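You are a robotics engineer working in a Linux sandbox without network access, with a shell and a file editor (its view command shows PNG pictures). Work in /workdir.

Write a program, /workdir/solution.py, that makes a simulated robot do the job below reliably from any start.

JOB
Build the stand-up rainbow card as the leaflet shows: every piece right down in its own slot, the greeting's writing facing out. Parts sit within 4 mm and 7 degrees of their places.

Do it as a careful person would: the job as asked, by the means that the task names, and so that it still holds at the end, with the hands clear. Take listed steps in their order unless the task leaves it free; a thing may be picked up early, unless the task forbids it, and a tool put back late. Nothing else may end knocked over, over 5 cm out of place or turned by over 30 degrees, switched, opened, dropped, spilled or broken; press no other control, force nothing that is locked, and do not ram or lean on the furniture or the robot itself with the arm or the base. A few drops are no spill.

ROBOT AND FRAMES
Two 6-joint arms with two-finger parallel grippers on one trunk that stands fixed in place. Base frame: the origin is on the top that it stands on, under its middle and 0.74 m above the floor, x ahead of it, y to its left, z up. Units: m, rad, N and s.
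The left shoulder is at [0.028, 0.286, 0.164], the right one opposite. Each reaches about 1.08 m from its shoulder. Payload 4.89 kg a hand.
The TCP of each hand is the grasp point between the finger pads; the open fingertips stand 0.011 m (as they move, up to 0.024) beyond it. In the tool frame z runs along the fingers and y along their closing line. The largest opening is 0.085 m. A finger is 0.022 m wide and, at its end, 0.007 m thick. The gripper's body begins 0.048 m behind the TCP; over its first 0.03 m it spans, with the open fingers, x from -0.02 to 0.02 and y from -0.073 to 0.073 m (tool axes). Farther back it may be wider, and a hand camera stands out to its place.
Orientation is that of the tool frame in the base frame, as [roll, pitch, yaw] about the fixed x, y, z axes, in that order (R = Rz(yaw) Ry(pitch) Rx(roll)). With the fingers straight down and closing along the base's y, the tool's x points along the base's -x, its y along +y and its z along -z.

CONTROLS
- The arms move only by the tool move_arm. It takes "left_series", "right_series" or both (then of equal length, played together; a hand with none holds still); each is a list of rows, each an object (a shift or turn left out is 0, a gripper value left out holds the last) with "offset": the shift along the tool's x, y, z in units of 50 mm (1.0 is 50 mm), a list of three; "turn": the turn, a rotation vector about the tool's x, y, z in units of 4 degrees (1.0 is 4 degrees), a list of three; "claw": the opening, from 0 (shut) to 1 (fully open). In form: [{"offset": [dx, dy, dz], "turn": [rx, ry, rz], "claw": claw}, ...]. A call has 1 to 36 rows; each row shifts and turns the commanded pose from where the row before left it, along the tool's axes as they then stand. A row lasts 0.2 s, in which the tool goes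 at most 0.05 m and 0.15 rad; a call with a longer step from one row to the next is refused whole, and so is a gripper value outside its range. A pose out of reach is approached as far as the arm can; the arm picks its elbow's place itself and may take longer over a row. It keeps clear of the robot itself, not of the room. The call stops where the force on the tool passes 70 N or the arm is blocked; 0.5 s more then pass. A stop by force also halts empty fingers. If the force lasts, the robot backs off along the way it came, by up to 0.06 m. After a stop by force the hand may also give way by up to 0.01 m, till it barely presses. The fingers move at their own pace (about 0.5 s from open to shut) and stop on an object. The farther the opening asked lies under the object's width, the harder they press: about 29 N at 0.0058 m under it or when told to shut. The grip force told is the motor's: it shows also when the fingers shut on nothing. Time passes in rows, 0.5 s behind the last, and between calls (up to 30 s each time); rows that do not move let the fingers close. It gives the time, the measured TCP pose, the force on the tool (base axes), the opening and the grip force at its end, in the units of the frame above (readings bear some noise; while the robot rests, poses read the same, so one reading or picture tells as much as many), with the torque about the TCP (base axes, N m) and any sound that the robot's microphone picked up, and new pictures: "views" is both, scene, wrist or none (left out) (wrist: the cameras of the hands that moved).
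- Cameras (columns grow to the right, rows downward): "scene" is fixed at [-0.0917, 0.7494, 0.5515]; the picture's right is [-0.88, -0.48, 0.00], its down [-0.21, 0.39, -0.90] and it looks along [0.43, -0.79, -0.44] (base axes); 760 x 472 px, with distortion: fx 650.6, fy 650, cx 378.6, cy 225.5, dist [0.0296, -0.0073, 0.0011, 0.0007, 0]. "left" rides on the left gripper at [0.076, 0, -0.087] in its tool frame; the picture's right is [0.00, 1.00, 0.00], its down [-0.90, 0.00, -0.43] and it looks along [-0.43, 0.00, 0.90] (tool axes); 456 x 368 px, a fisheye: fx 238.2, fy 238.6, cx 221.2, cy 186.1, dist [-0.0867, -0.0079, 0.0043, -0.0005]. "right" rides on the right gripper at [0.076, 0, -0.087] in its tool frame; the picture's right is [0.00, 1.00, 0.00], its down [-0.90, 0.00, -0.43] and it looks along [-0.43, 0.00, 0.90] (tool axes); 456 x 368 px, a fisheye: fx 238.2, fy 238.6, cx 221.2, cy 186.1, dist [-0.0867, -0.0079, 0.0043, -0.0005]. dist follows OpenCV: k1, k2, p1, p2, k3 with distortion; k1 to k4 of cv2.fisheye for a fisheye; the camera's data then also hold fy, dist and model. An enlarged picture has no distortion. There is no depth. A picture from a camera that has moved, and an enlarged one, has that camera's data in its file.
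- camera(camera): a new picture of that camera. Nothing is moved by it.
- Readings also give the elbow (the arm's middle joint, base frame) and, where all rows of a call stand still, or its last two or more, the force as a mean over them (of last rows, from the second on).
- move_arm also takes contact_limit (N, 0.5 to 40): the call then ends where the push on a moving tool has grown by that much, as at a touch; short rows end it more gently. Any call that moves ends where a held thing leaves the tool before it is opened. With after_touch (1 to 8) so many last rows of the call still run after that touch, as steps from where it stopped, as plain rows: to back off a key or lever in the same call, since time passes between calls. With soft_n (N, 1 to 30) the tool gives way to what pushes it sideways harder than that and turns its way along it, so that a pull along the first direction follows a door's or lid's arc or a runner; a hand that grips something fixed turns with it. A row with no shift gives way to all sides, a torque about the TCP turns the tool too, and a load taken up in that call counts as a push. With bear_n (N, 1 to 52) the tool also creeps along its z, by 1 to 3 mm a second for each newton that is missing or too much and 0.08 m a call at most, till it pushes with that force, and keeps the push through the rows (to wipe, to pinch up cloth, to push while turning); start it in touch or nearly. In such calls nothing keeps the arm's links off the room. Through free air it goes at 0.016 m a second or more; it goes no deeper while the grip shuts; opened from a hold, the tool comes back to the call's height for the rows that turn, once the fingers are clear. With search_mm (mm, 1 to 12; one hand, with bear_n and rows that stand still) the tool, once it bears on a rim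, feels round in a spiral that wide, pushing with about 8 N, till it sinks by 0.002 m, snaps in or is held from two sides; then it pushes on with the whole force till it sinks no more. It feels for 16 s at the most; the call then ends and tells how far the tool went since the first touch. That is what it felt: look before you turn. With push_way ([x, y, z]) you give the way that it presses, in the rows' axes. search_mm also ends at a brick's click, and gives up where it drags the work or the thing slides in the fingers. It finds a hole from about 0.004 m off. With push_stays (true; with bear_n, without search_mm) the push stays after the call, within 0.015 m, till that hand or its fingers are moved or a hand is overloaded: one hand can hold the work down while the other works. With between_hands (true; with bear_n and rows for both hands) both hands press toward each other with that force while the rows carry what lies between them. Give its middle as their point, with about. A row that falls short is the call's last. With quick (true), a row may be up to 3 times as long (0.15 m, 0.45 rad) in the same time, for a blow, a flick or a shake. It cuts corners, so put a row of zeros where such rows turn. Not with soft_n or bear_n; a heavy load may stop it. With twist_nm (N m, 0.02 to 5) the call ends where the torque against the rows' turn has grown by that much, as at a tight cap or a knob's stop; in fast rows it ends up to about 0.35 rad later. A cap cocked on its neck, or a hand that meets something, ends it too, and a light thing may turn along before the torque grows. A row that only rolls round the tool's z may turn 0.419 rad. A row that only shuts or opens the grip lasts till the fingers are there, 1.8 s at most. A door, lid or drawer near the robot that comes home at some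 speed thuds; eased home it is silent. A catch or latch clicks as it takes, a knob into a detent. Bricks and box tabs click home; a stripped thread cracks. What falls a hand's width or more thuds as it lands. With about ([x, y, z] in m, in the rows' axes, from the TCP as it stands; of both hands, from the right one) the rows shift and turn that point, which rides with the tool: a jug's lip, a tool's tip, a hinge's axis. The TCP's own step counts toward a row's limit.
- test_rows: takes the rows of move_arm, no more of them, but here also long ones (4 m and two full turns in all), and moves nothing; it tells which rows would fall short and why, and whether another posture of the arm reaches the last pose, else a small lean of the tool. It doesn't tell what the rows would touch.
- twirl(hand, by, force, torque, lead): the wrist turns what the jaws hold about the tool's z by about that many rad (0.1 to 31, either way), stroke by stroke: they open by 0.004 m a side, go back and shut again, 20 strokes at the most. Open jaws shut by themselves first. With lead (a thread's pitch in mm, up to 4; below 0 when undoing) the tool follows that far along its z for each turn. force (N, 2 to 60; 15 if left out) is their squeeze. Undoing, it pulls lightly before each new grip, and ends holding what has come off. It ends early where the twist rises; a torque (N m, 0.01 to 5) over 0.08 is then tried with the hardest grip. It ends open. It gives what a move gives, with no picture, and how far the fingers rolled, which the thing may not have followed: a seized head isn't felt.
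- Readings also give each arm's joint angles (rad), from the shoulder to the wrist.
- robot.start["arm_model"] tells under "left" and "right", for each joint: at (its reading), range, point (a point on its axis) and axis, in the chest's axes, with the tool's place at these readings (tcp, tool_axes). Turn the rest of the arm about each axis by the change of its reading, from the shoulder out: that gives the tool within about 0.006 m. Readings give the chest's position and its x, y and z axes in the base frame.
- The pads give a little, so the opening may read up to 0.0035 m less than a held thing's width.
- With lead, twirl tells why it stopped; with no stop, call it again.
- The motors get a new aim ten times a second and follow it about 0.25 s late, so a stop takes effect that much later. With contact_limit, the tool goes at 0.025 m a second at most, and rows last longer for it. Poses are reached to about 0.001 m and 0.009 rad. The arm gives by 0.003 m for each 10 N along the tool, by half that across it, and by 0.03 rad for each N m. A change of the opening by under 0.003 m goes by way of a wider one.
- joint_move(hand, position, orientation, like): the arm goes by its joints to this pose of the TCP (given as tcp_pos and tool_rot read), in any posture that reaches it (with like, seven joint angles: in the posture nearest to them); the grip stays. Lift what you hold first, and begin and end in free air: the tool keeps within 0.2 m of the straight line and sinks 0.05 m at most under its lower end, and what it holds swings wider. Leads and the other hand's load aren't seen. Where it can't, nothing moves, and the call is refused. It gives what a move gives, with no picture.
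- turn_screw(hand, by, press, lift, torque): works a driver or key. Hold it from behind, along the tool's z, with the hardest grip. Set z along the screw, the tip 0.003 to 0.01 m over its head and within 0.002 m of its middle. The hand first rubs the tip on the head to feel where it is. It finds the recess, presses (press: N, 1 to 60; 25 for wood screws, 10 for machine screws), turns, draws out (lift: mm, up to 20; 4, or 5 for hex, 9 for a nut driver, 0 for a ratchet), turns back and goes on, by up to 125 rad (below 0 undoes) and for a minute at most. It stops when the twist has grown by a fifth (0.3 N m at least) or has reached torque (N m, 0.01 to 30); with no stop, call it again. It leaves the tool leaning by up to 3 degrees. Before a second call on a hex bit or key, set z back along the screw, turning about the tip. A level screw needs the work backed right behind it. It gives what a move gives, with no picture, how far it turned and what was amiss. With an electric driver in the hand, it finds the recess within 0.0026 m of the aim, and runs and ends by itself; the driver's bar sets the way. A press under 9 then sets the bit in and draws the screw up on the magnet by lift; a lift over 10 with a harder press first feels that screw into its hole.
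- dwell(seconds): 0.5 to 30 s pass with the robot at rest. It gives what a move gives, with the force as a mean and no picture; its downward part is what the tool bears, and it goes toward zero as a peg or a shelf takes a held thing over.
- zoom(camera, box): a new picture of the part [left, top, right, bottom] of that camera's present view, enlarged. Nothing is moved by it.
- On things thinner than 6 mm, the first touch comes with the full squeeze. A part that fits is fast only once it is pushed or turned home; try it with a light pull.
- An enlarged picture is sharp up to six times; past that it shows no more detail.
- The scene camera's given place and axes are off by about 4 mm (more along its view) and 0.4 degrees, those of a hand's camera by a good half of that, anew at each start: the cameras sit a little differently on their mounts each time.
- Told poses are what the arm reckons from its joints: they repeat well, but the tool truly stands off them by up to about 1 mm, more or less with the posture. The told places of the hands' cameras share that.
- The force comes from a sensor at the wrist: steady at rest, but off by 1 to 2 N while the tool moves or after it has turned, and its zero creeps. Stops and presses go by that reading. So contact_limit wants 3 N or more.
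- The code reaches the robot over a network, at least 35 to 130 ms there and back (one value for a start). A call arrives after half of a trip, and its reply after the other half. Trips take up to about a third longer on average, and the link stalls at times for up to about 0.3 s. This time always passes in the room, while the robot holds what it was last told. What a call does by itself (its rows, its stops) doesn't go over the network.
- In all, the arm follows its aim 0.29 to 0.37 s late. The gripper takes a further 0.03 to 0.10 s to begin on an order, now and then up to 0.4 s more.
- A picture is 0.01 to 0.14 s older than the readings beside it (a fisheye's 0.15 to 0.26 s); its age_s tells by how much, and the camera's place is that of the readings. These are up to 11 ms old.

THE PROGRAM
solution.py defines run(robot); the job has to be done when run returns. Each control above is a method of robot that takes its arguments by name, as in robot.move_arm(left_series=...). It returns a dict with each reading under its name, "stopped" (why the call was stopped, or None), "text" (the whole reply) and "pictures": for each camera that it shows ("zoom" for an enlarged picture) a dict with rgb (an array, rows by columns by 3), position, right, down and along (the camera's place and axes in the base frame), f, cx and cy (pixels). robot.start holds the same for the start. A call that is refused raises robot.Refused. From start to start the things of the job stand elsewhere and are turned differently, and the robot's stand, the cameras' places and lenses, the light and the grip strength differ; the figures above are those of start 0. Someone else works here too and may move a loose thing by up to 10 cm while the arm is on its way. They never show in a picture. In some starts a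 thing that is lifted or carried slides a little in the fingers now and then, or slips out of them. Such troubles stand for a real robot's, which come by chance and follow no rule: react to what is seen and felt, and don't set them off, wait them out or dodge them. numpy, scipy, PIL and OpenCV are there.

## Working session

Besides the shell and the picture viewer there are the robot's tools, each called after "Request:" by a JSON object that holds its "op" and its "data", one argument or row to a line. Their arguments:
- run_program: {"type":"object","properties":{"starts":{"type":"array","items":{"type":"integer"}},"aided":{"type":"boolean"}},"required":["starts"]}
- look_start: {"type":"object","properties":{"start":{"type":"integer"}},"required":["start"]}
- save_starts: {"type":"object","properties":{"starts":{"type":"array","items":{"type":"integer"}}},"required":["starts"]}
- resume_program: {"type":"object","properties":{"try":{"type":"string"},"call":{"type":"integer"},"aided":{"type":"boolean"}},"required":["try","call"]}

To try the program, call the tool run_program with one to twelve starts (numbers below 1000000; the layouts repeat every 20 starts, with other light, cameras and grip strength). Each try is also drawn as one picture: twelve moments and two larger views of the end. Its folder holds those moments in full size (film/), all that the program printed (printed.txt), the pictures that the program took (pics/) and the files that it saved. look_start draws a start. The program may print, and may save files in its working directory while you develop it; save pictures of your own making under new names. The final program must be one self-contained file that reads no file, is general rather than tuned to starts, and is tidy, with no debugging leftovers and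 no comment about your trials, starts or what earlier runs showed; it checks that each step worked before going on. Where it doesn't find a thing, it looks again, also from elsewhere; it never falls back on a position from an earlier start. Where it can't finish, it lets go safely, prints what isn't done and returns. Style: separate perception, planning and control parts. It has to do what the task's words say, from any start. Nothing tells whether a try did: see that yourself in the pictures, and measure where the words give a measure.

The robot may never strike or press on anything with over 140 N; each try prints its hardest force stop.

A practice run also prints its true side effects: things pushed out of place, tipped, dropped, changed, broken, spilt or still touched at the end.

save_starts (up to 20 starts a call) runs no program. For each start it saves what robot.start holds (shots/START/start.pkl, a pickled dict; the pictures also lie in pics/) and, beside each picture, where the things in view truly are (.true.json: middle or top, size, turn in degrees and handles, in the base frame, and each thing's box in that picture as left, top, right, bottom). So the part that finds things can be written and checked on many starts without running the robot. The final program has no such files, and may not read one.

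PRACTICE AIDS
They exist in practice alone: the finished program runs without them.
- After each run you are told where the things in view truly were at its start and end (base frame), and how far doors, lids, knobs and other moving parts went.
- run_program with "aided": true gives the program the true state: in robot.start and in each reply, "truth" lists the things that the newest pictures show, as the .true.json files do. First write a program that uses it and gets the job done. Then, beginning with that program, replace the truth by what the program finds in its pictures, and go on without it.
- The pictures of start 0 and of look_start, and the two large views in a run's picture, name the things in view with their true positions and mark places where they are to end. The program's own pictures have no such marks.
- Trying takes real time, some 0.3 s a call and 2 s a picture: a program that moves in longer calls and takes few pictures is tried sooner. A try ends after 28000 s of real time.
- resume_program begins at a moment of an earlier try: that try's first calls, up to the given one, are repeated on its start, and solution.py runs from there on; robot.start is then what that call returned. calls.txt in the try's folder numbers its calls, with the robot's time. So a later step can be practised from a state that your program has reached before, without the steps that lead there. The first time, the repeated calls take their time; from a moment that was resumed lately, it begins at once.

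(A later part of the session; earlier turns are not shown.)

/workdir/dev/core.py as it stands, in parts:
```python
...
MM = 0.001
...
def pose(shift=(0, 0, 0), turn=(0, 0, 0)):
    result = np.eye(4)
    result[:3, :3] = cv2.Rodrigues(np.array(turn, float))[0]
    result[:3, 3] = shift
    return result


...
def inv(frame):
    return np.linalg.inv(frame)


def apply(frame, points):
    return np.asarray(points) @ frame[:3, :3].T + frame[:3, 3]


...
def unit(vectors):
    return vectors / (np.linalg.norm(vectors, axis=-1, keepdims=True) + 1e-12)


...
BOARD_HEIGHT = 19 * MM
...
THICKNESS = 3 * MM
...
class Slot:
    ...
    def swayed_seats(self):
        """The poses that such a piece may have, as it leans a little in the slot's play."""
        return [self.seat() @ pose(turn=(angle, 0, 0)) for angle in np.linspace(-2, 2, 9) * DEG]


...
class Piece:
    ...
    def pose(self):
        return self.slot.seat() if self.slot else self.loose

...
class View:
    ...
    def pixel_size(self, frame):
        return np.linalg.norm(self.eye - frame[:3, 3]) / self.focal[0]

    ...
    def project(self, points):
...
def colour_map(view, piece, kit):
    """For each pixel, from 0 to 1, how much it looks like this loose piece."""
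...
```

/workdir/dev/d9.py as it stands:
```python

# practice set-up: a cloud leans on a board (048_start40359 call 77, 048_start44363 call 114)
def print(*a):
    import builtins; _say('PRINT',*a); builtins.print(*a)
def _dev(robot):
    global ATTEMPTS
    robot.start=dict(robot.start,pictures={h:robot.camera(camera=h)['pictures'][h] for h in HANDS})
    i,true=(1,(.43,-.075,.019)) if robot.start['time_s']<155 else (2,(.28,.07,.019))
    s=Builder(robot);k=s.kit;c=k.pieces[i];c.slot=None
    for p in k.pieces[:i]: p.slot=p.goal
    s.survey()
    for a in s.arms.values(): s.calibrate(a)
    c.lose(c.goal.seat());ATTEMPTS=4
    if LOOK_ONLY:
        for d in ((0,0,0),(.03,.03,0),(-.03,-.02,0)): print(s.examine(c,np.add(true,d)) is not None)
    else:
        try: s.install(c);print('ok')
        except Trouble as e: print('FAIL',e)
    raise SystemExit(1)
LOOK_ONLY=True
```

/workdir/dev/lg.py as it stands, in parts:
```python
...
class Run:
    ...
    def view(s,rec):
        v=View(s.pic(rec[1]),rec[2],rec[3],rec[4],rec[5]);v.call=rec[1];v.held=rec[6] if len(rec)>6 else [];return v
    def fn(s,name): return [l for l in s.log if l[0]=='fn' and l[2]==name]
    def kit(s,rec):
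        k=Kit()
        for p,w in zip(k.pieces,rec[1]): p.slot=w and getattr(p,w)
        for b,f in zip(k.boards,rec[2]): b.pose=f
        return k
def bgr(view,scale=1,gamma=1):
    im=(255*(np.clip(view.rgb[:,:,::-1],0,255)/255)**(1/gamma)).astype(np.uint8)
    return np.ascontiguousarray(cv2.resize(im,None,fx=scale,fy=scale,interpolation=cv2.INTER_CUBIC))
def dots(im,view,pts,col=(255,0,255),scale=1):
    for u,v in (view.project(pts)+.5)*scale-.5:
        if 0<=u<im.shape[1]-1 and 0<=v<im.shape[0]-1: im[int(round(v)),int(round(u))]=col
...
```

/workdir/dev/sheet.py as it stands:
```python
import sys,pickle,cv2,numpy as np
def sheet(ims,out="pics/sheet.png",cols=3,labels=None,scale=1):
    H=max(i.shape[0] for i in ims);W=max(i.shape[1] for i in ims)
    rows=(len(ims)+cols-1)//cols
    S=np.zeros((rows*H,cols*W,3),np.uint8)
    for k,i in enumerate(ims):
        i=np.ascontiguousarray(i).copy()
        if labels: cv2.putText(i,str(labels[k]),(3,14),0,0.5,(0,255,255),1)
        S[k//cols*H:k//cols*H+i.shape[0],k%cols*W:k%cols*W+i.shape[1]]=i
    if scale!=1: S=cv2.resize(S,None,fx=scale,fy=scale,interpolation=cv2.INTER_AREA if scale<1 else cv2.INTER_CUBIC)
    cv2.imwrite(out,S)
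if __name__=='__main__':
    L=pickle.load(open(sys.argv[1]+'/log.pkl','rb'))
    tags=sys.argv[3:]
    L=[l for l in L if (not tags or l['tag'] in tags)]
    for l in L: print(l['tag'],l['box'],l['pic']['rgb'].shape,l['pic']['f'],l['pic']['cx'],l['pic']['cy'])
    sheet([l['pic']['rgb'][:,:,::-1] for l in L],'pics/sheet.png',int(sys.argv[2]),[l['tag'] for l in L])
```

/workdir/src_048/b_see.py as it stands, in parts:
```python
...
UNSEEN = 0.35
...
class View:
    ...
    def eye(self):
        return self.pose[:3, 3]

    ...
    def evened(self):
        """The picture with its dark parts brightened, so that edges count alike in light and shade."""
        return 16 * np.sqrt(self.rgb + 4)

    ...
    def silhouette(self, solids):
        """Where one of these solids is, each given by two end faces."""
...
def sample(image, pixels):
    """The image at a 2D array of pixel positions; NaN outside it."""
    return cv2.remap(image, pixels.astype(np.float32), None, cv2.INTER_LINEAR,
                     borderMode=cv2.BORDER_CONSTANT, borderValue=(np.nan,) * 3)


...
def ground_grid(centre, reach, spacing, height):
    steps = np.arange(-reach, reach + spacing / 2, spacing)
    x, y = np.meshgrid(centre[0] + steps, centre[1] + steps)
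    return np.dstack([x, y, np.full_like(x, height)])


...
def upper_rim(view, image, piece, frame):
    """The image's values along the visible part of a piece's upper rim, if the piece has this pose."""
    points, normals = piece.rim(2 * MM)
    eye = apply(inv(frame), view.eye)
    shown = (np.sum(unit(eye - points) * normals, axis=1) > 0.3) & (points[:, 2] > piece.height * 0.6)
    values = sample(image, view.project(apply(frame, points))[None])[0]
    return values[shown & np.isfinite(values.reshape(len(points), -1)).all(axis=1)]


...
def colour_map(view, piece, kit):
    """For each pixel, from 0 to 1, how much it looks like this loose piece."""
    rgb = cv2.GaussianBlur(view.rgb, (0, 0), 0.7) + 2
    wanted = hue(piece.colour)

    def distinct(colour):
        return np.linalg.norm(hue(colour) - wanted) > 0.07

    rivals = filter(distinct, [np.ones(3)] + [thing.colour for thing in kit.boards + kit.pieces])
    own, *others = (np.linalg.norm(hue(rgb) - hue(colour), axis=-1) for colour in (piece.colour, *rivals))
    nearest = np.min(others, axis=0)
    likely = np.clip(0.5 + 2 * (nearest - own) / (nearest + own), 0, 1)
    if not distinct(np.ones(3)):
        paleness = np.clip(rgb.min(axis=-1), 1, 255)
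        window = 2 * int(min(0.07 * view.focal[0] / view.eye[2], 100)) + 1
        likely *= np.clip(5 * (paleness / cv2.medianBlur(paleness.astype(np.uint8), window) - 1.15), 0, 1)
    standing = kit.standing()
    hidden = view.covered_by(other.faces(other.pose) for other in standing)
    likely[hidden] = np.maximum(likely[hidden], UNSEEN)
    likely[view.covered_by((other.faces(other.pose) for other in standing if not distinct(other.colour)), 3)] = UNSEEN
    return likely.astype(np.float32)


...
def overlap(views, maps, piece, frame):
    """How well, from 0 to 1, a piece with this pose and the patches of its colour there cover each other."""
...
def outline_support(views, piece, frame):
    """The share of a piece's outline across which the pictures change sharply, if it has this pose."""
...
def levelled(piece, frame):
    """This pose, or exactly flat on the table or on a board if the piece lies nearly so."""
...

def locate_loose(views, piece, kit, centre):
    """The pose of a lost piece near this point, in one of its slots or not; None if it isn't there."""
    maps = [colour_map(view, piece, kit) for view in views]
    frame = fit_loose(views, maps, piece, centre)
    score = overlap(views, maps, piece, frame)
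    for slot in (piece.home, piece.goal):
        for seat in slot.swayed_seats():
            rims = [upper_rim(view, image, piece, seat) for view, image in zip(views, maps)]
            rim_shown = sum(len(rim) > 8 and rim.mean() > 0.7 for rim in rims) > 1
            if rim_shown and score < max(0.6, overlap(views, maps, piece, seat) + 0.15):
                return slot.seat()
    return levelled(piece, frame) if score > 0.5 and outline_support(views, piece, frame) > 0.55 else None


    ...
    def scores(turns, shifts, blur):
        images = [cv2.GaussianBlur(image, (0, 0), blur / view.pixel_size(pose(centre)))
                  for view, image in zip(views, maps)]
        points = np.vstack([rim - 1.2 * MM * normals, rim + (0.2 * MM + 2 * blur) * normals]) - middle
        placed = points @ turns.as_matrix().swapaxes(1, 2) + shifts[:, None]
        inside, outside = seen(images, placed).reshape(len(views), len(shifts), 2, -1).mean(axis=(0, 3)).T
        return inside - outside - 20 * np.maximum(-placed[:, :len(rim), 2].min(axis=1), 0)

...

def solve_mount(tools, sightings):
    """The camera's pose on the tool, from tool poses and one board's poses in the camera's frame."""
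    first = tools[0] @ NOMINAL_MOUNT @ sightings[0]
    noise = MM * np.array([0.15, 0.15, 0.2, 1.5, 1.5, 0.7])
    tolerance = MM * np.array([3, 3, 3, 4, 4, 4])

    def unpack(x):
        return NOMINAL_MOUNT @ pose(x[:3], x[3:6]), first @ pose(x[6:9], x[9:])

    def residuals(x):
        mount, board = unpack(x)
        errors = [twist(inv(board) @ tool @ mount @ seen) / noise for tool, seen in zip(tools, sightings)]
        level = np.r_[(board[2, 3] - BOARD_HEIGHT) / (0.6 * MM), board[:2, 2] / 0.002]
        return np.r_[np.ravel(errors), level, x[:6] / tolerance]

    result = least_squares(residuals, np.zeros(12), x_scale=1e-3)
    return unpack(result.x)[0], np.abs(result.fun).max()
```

Request:
{"op": "resume_program", "data": {
  "try": "048_start44363",
  "call": 114
}}

```text
start 44363: the program crashed; ended at 329 s after 69 calls; force stops 0; side effects: none; picture: runs/050_start44363/film.png
truly, at the start (base frame, m): slotted card base middle [0.195, 0.027, 0.01], turned 72.0 degrees; greeting banner middle [0.206, -0.204, 0.024], turned -93.0 degrees; paper cloud middle [0.261, -0.16, 0.03], turned -93.0 degrees; paper cloud middle [0.256, -0.253, 0.03], turned -93.0 degrees; purple rainbow arch middle [0.188, 0.335, 0.034], turned -95.0 degrees; blue rainbow arch middle [0.222, 0.332, 0.04], turned -95.0 degrees; green rainbow arch middle [0.256, 0.329, 0.046], turned -95.0 degrees; yellow rainbow arch middle [0.29, 0.326, 0.052], turned -95.0 degrees; orange rainbow arch middle [0.324, 0.323, 0.058], turned -95.0 degrees; red rainbow arch middle [0.358, 0.32, 0.064], turned -95.0 degrees; pink paper balloon middle [0.317, -0.167, 0.071], turned -93.0 degrees; teal paper balloon middle [0.311, -0.251, 0.083], turned -93.0 degrees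; purple paper balloon middle [0.371, -0.253, 0.086], turned -93.0 degrees; paper sun middle [0.376, -0.173, 0.083], turned -93.0 degrees; sky panel middle [0.39, 0.317, 0.09], turned -95.0 degrees; rainbow card leaflet middle [0.54, 0.074, 0.133], turned -89.0 degrees
truly, at the end (base frame, m): slotted card base middle [0.195, 0.027, 0.01], turned 72.0 degrees; greeting banner middle [0.255, 0.008, 0.024], turned 72.0 degrees; paper cloud middle [0.221, -0.054, 0.03], turned 72.0 degrees; paper cloud middle [0.284, 0.06, 0.022], turned 91.0 degrees; purple rainbow arch middle [0.188, 0.335, 0.034], turned -95.0 degrees; blue rainbow arch middle [0.222, 0.332, 0.04], turned -95.0 degrees; green rainbow arch middle [0.256, 0.329, 0.046], turned -95.0 degrees; yellow rainbow arch middle [0.29, 0.326, 0.052], turned -95.0 degrees; orange rainbow arch middle [0.324, 0.323, 0.058], turned -95.0 degrees; red rainbow arch middle [0.358, 0.32, 0.064], turned -95.0 degrees; pink paper balloon middle [0.318, -0.167, 0.071], turned -93.0 degrees; teal paper balloon middle [0.315, -0.251, 0.083], turned -93.0 degrees; purple paper balloon middle [0.375, -0.253, 0.086], turned -93.0 degrees; paper sun middle [0.378, -0.173, 0.083], turned -93.0 degrees; sky panel middle [0.39, 0.317, 0.09], turned -95.0 degrees; wide drying rack middle [0.29, 0.326, 0.01], turned -95.0 degrees
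False
False
False
```

```bash
cd /workdir; cat > dev/t_pale2.py <<'E'
from lg import *
TRUE={'49:40359':(.43,-.06,.027),'50:44363':(.284,.06,.022)}
def crop(im,v,c,n=150):
    u=v.project(np.array(c));h=int(.055/v.pixel_size(pose(c)))
    return cv2.resize(cv2.getRectSubPix(im,(2*h,2*h),tuple(map(float,u))),(n,n),interpolation=cv2.INTER_CUBIC)
if __name__=='__main__':
  rows=[]
  for name,c in TRUE.items():
    r=Run(name);l=r.fn('locate_loose')[0];K=r.kit(l[3][2]);p=K.pieces[1];row=[]
    for v in [r.view(x) for x in l[3][0]]:
        row+=[crop(bgr(v),v,c,220),crop(cv2.cvtColor((colour_map(v,p,K)*255).astype(np.uint8),cv2.COLOR_GRAY2BGR),v,c,220)]
    rows.append(np.hstack(row))
  cv2.imwrite('dev/m.png',np.vstack(rows))
E
python3 dev/t_pale2.py
```

```text
(no output)
```

View /workdir/dev/m.png

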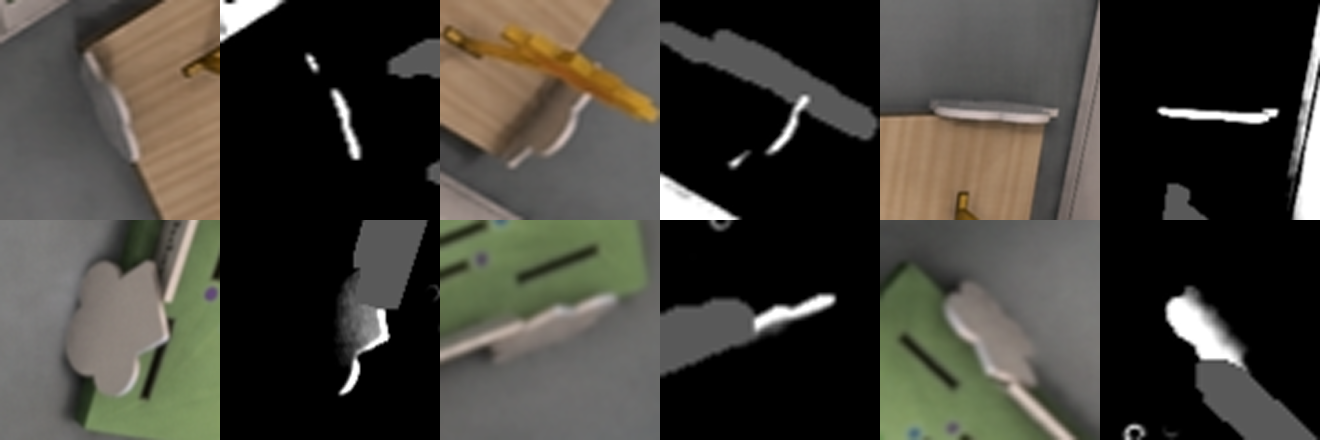

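```bash
cd /workdir && python3 - <<'E'
def rep(f,a,b):
    s=open(f).read(); assert s.count(a)==1,(f,a,s.count(a)); open(f,'w').write(s.replace(a,b))
S='src/b_see.py'
rep(S,'''        paleness = np.clip(rgb.min(axis=-1), 1, 255)
        window = 2 * int(min(0.07 * view.focal[0] / view.eye[2], 100)) + 1
        likely *= np.clip(5 * (paleness / cv2.medianBlur(paleness.astype(np.uint8), window) - 1.15), 0, 1)
''','''        paleness = np.clip(rgb.min(axis=-1), 1, 255)
        usual = np.median(paleness[paleness > 0.5 * paleness.mean()])
        window = 2 * int(min(0.07 * view.focal[0] / view.eye[2], 100)) + 1
        around = cv2.medianBlur(np.uint8(np.where(paleness < 0.5 * usual, usual, paleness)), window)
        likely *= np.clip(5 * (paleness / np.maximum(around, 0.85 * usual) - 1.15), 0, 1)
''')
s=open(S).read();i=s.index('def locate_loose(');j=s.index('def solve_mount(')
s=s[:i]+'''def rim_shows(views, maps, piece, frame, needed):
    """Whether two of the views show the piece's upper rim, if it has this pose."""
    rims = [upper_rim(view, image, piece, frame) for view, image in zip(views, maps)]
    return sum(len(rim) > 8 and rim.mean() > needed for rim in rims) > 1


def locate_loose(views, piece, kit, centre):
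    """The pose of a lost piece near this point, in one of its slots or not; None if it isn't there."""
    maps = [colour_map(view, piece, kit) for view in views]
    search = PoseSearch(views, maps, piece, centre)
    frame = search.by_colour()
    score = overlap(views, maps, piece, frame)
    for slot in (piece.home, piece.goal):
        for seat in slot.swayed_seats():
            if rim_shows(views, maps, piece, seat, 0.7) and score < max(0.6, overlap(views, maps, piece, seat) + 0.15):
                return slot.seat()
    support = outline_support(views, piece, frame) if score > 0.5 else 0
    if support < 0.9:
        leaning = search.by_edges()
        if rim_shows(views, maps, piece, leaning, 0.5) and outline_support(views, piece, leaning) > max(support, 0.5) + 0.1:
            return leaning
    return levelled(piece, frame) if support > 0.55 else None


class PoseSearch:
    """Searches for the pose of a piece that lies or leans anyhow near a point.

    Random poses of the piece's middle are scored in all views, and the best are improved in ever smaller steps.
    """
    SEEDS = 30000

    def __init__(self, views, maps, piece, centre):
        self.views, self.maps, self.rng = views, maps, np.random.default_rng(0)
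        self.pixels = [view.pixel_size(pose(centre)) for view in views]
        rim, self.normals = piece.rim(min((piece.height + piece.half_width) / 16, 11 * MM))
        self.middle = rim.mean(axis=0)
        self.rim, self.points = rim - self.middle, piece.points - self.middle
        cells = np.vstack([ground_grid(centre, 0.12, 3 * MM, z) for z in np.arange(2, 150, 6) * MM])
        evidence = self._seen(maps, cells).prod(axis=0) + 1e-6
        self.cells = cells[evidence > 0.5 * evidence.max()]

    def by_colour(self):
        """The pose that best has the piece's colour just inside its outline and none just outside."""
        turns = self._turns(self.rng.normal(90, np.resize((10, 60), self.SEEDS)))
        shifts = self.rng.choice(self.cells, self.SEEDS) - turns.apply(self.rng.choice(self.points, self.SEEDS))
        return self._improve(self._colour_scores, turns, shifts, 6 * MM)

    def by_edges(self):
        """The best steep pose, in which the faces may be too shaded to tell and only the upper rim is lit."""
        turns = self._turns(self.rng.uniform(-55, 55, self.SEEDS))
        upward = turns.inv().apply(self.rng.normal((0, 0, 1), 0.5, (self.SEEDS, 3)))
        shifts = self.rng.choice(self.cells, self.SEEDS) - turns.apply(self.rim[(upward @ self.rim.T).argmax(axis=1)])
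        return self._improve(self._edge_scores, turns, shifts, 3 * MM)

    def _turns(self, tilts):
        rolls, yaws = self.rng.uniform(0, 360, (2, len(tilts)))
        return Rotation.from_euler("yxz", np.c_[rolls, tilts, yaws], degrees=True)

    def _seen(self, images, points):
        return np.array([np.nan_to_num(sample(image, view.project(points)), nan=UNSEEN)
                         for view, image in zip(self.views, images)])

    def _blurred(self, images, blur):
        return [cv2.GaussianBlur(image, (0, 0), blur / pixel) for image, pixel in zip(images, self.pixels)]

    def _colour_scores(self, turns, shifts, blur):
        points = np.vstack([self.rim + offset * self.normals for offset in (-1.2 * MM, 0.2 * MM + 2 * blur)])
        placed = points @ turns.swapaxes(1, 2) + shifts[:, None]
        seen = self._seen(self._blurred(self.maps, blur), placed)
        inside, outside = seen.reshape(len(seen), len(shifts), 2, -1).mean(axis=(0, 3)).T
        return inside - outside - 20 * np.maximum(-placed[:, :len(self.rim), 2].min(axis=1), 0)

    def _edge_scores(self, turns, shifts, blur):
        rim = self.rim @ turns.swapaxes(1, 2) + shifts[:, None]
        normals, faces = self.normals @ turns.swapaxes(1, 2), turns[:, None, :, 1]
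        tangents, contrast = np.cross(normals, faces), 0
        for view, image in zip(self.views, self._blurred([view.evened() for view in self.views], 0.7 * blur)):
            sight = view.eye - rim
            side = -np.sign(np.sum(sight * faces, axis=-1) * np.sum(sight * normals, axis=-1))
            edge = rim + side[..., None] * faces * THICKNESS / 2
            across = unit(np.cross(tangents, sight)) * (0.6 * MM + blur)
            change = sample(image, view.project(edge + across)) - sample(image, view.project(edge - across))
            contrast += np.nan_to_num(np.tanh(np.linalg.norm(change, axis=-1) / 20)).mean(axis=1) / len(self.views)
        nearness = [np.exp(-(ndimage.distance_transform_edt(likely < 0.5) * pixel / (MM + 1.5 * blur)) ** 2)
                    for likely, pixel in zip(self.maps, self.pixels)]
        upper = np.clip(2.5 * normals[..., 2] - 1, 0, 1) * (rim[..., 2] > shifts[:, 2:])
        lit = np.sum(upper * self._seen(nearness, rim).mean(axis=0), axis=1) / (upper.sum(axis=1) + 3)
        floating = np.abs(rim[..., 2].min(axis=1)[:, None] - (0, BOARD_HEIGHT)).min(axis=1)
        return contrast + 0.5 * lit - 10 * floating

    def _improve(self, scores, turns, shifts, first_step):
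        score = scores(turns.as_matrix(), shifts, first_step - MM)
        for step, kept in zip(np.geomspace(first_step, 0.2 * MM, 24), np.geomspace(200, 3, 24).astype(int)):
            parents = np.repeat(np.argsort(-score)[:kept], 60)
            change = self.rng.normal(0, step, (len(parents), 6)) * np.tile(np.linspace(0, 1.5, 60), kept)[:, None]
            half_turns = Rotation.from_rotvec(np.outer(np.arange(len(parents)) % 60 == 1, (0, np.pi, 0)))
            nudges = Rotation.from_rotvec(change[:, 3:] * (2, 2, 1) / self.rim.std(axis=0).max())
            turns, shifts = nudges * turns[parents] * half_turns, shifts[parents] + change[:, :3] * (1, 1, 2)
            score = scores(turns.as_matrix(), shifts, max(0.7 * step, 0.5 * MM))
            best = score.reshape(kept, 60).argmax(axis=1) + 60 * np.arange(kept)
            turns, shifts, score = turns[best], shifts[best], score[best]
        best = score.argmax()
        return pose(shifts[best], turns[best].as_rotvec()) @ pose(-self.middle)


'''+s[j:]
open(S,'w').write(s)
rep(S,'''    shown = (np.sum(unit(eye - points) * normals, axis=1) > 0.3) & (points[:, 2] > piece.height * 0.6)
''','''    heights = apply(frame, points)[:, 2]
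    shown = (np.sum(unit(eye - points) * normals, axis=1) > 0.3) & (heights > heights.max() - 0.4 * np.ptp(heights))
''')
E
./mk.sh dev/d9.py; python3 dev/t_pale.py | cut -c1-260
cat > dev/t_pale3.py <<'E'
import os; os.environ['OMP_NUM_THREADS']=os.environ['OPENBLAS_NUM_THREADS']='1'
from t_pale2 import *
import time
def one(a):
    name,k=a;r=Run(name);l=r.fn('locate_loose')[k];K=r.kit(l[3][2]);p=[p for p in K.pieces if p.name==l[3][1][1]][0]
    V=[r.view(x) for x in l[3][0]];M=[colour_map(v,p,K) for v in V];t=time.time();S=PoseSearch(V,M,p,l[3][3]);F=S.by_edges();t=time.time()-t
    mid=apply(F,(0,0,p.height/2));c=TRUE.get(name,mid);row=[]
    for v in V:
        im=bgr(v);dots(im,v,apply(F,p.silhouette(apply(inv(F),v.eye),.004)[0]),(0,0,255));row.append(crop(im,v,c,140))
    sc=S._edge_scores(F[None,:3,:3],apply(F,S.middle)[None],.0005)[0]
    return f"{name[:2]}.{k} {(mid*1e3).round()} ny{F[2,1]:.2f} up{F[2,2]:.2f} sc{sc:.2f} sup{outline_support(V,p,F):.2f} rim{np.array([np.r_[upper_rim(v,m,p,F),0].mean() for v,m in zip(V,M)])} {t:.0f}s",np.hstack((row*2)[:3])
if __name__=='__main__':
    from multiprocessing import Pool
    o=Pool(2).map(one,[(n,k) for n in TRUE for k in range(3)]+[('43:30349',k) for k in range(11)][:int(sys.argv[1])],1)
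    print(*[x[0] for x in o],sep='\n');cv2.imwrite('dev/m.png',np.vstack([np.hstack([x[1] for x in o[i:i+3]]) for i in (0,3)]))
E
python3 dev/t_pale3.py 11
```

```text
40359 0.483 [(43, -8, 192)]
40359 0.483 []
44363 0.445 [(4, -20, 68), (6, -7, 164), (28, 7, 151), (21, 32, 343)]
44363 0.445 []
49.0 [431. -60.  28.] ny0.00 up-0.27 sc1.10 sup0.88 rim[0.67 0.52 0.91] 4s
49.1 [430. -60.  24.] ny0.02 up-0.76 sc1.08 sup0.83 rim[0.47 0.55 0.71] 4s
49.2 [489. -33.  23.] ny-0.37 up-0.89 sc1.10 sup0.78 rim[0.65 0.32 0.94] 4s
50.0 [284.  59.  22.] ny-0.45 up-0.71 sc1.06 sup0.85 rim[0.72 0.76 0.57] 4s
50.1 [283.  59.  22.] ny-0.45 up-0.71 sc1.06 sup0.85 rim[0.72 0.75 0.56] 3s
50.2 [284.  59.  22.] ny-0.45 up-0.71 sc1.07 sup0.88 rim[0.67 0.75 0.48] 4s
43.0 [  -8. -213.   43.] ny-0.32 up-0.92 sc0.61 sup0.59 rim[0.   0.26] 3s
43.1 [ 444. -205.   47.] ny-0.02 up0.33 sc0.67 sup0.59 rim[0.06 0.34 0.14] 4s
43.2 [ 325. -325.   48.] ny-0.22 up-0.14 sc0.71 sup0.61 rim[0.34 0.06 0.25] 4s
43.3 [ -46. -505.   48.] ny-0.17 up0.23 sc0.44 sup0.27 rim[0.38 0.07 0.  ] 3s
43.4 [ 225. -265.   46.] ny-0.22 up0.34 sc0.71 sup0.67 rim[0. 0. 0.] 3s
43.5 [-28. -62.  26.] ny-0.24 up0.53 sc0.79 sup0.65 rim[0.6  0.42 0.27] 3s
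43.6 [ -19. -208.   43.] ny-0.34 up-0.91 sc0.65 sup0.67 rim[0.   0.29] 2s
43.7 [ -28. -200.   47.] ny0.05 up0.54 sc0.62 sup0.91 rim[0.   0.33] 2s
43.8 [ 287. -617.   48.] ny-0.46 up-0.11 sc0.33 sup0.15 rim[0.12 0.15] 2s
43.9 [-59. -88.  16.] ny-0.49 up-0.86 sc0.76 sup0.41 rim[0.61 0.94 0.18] 3s
43.10 [  7. -25.  24.] ny0.59 up-0.42 sc0.88 sup0.77 rim[0.13 0.03 0.17] 3s
```

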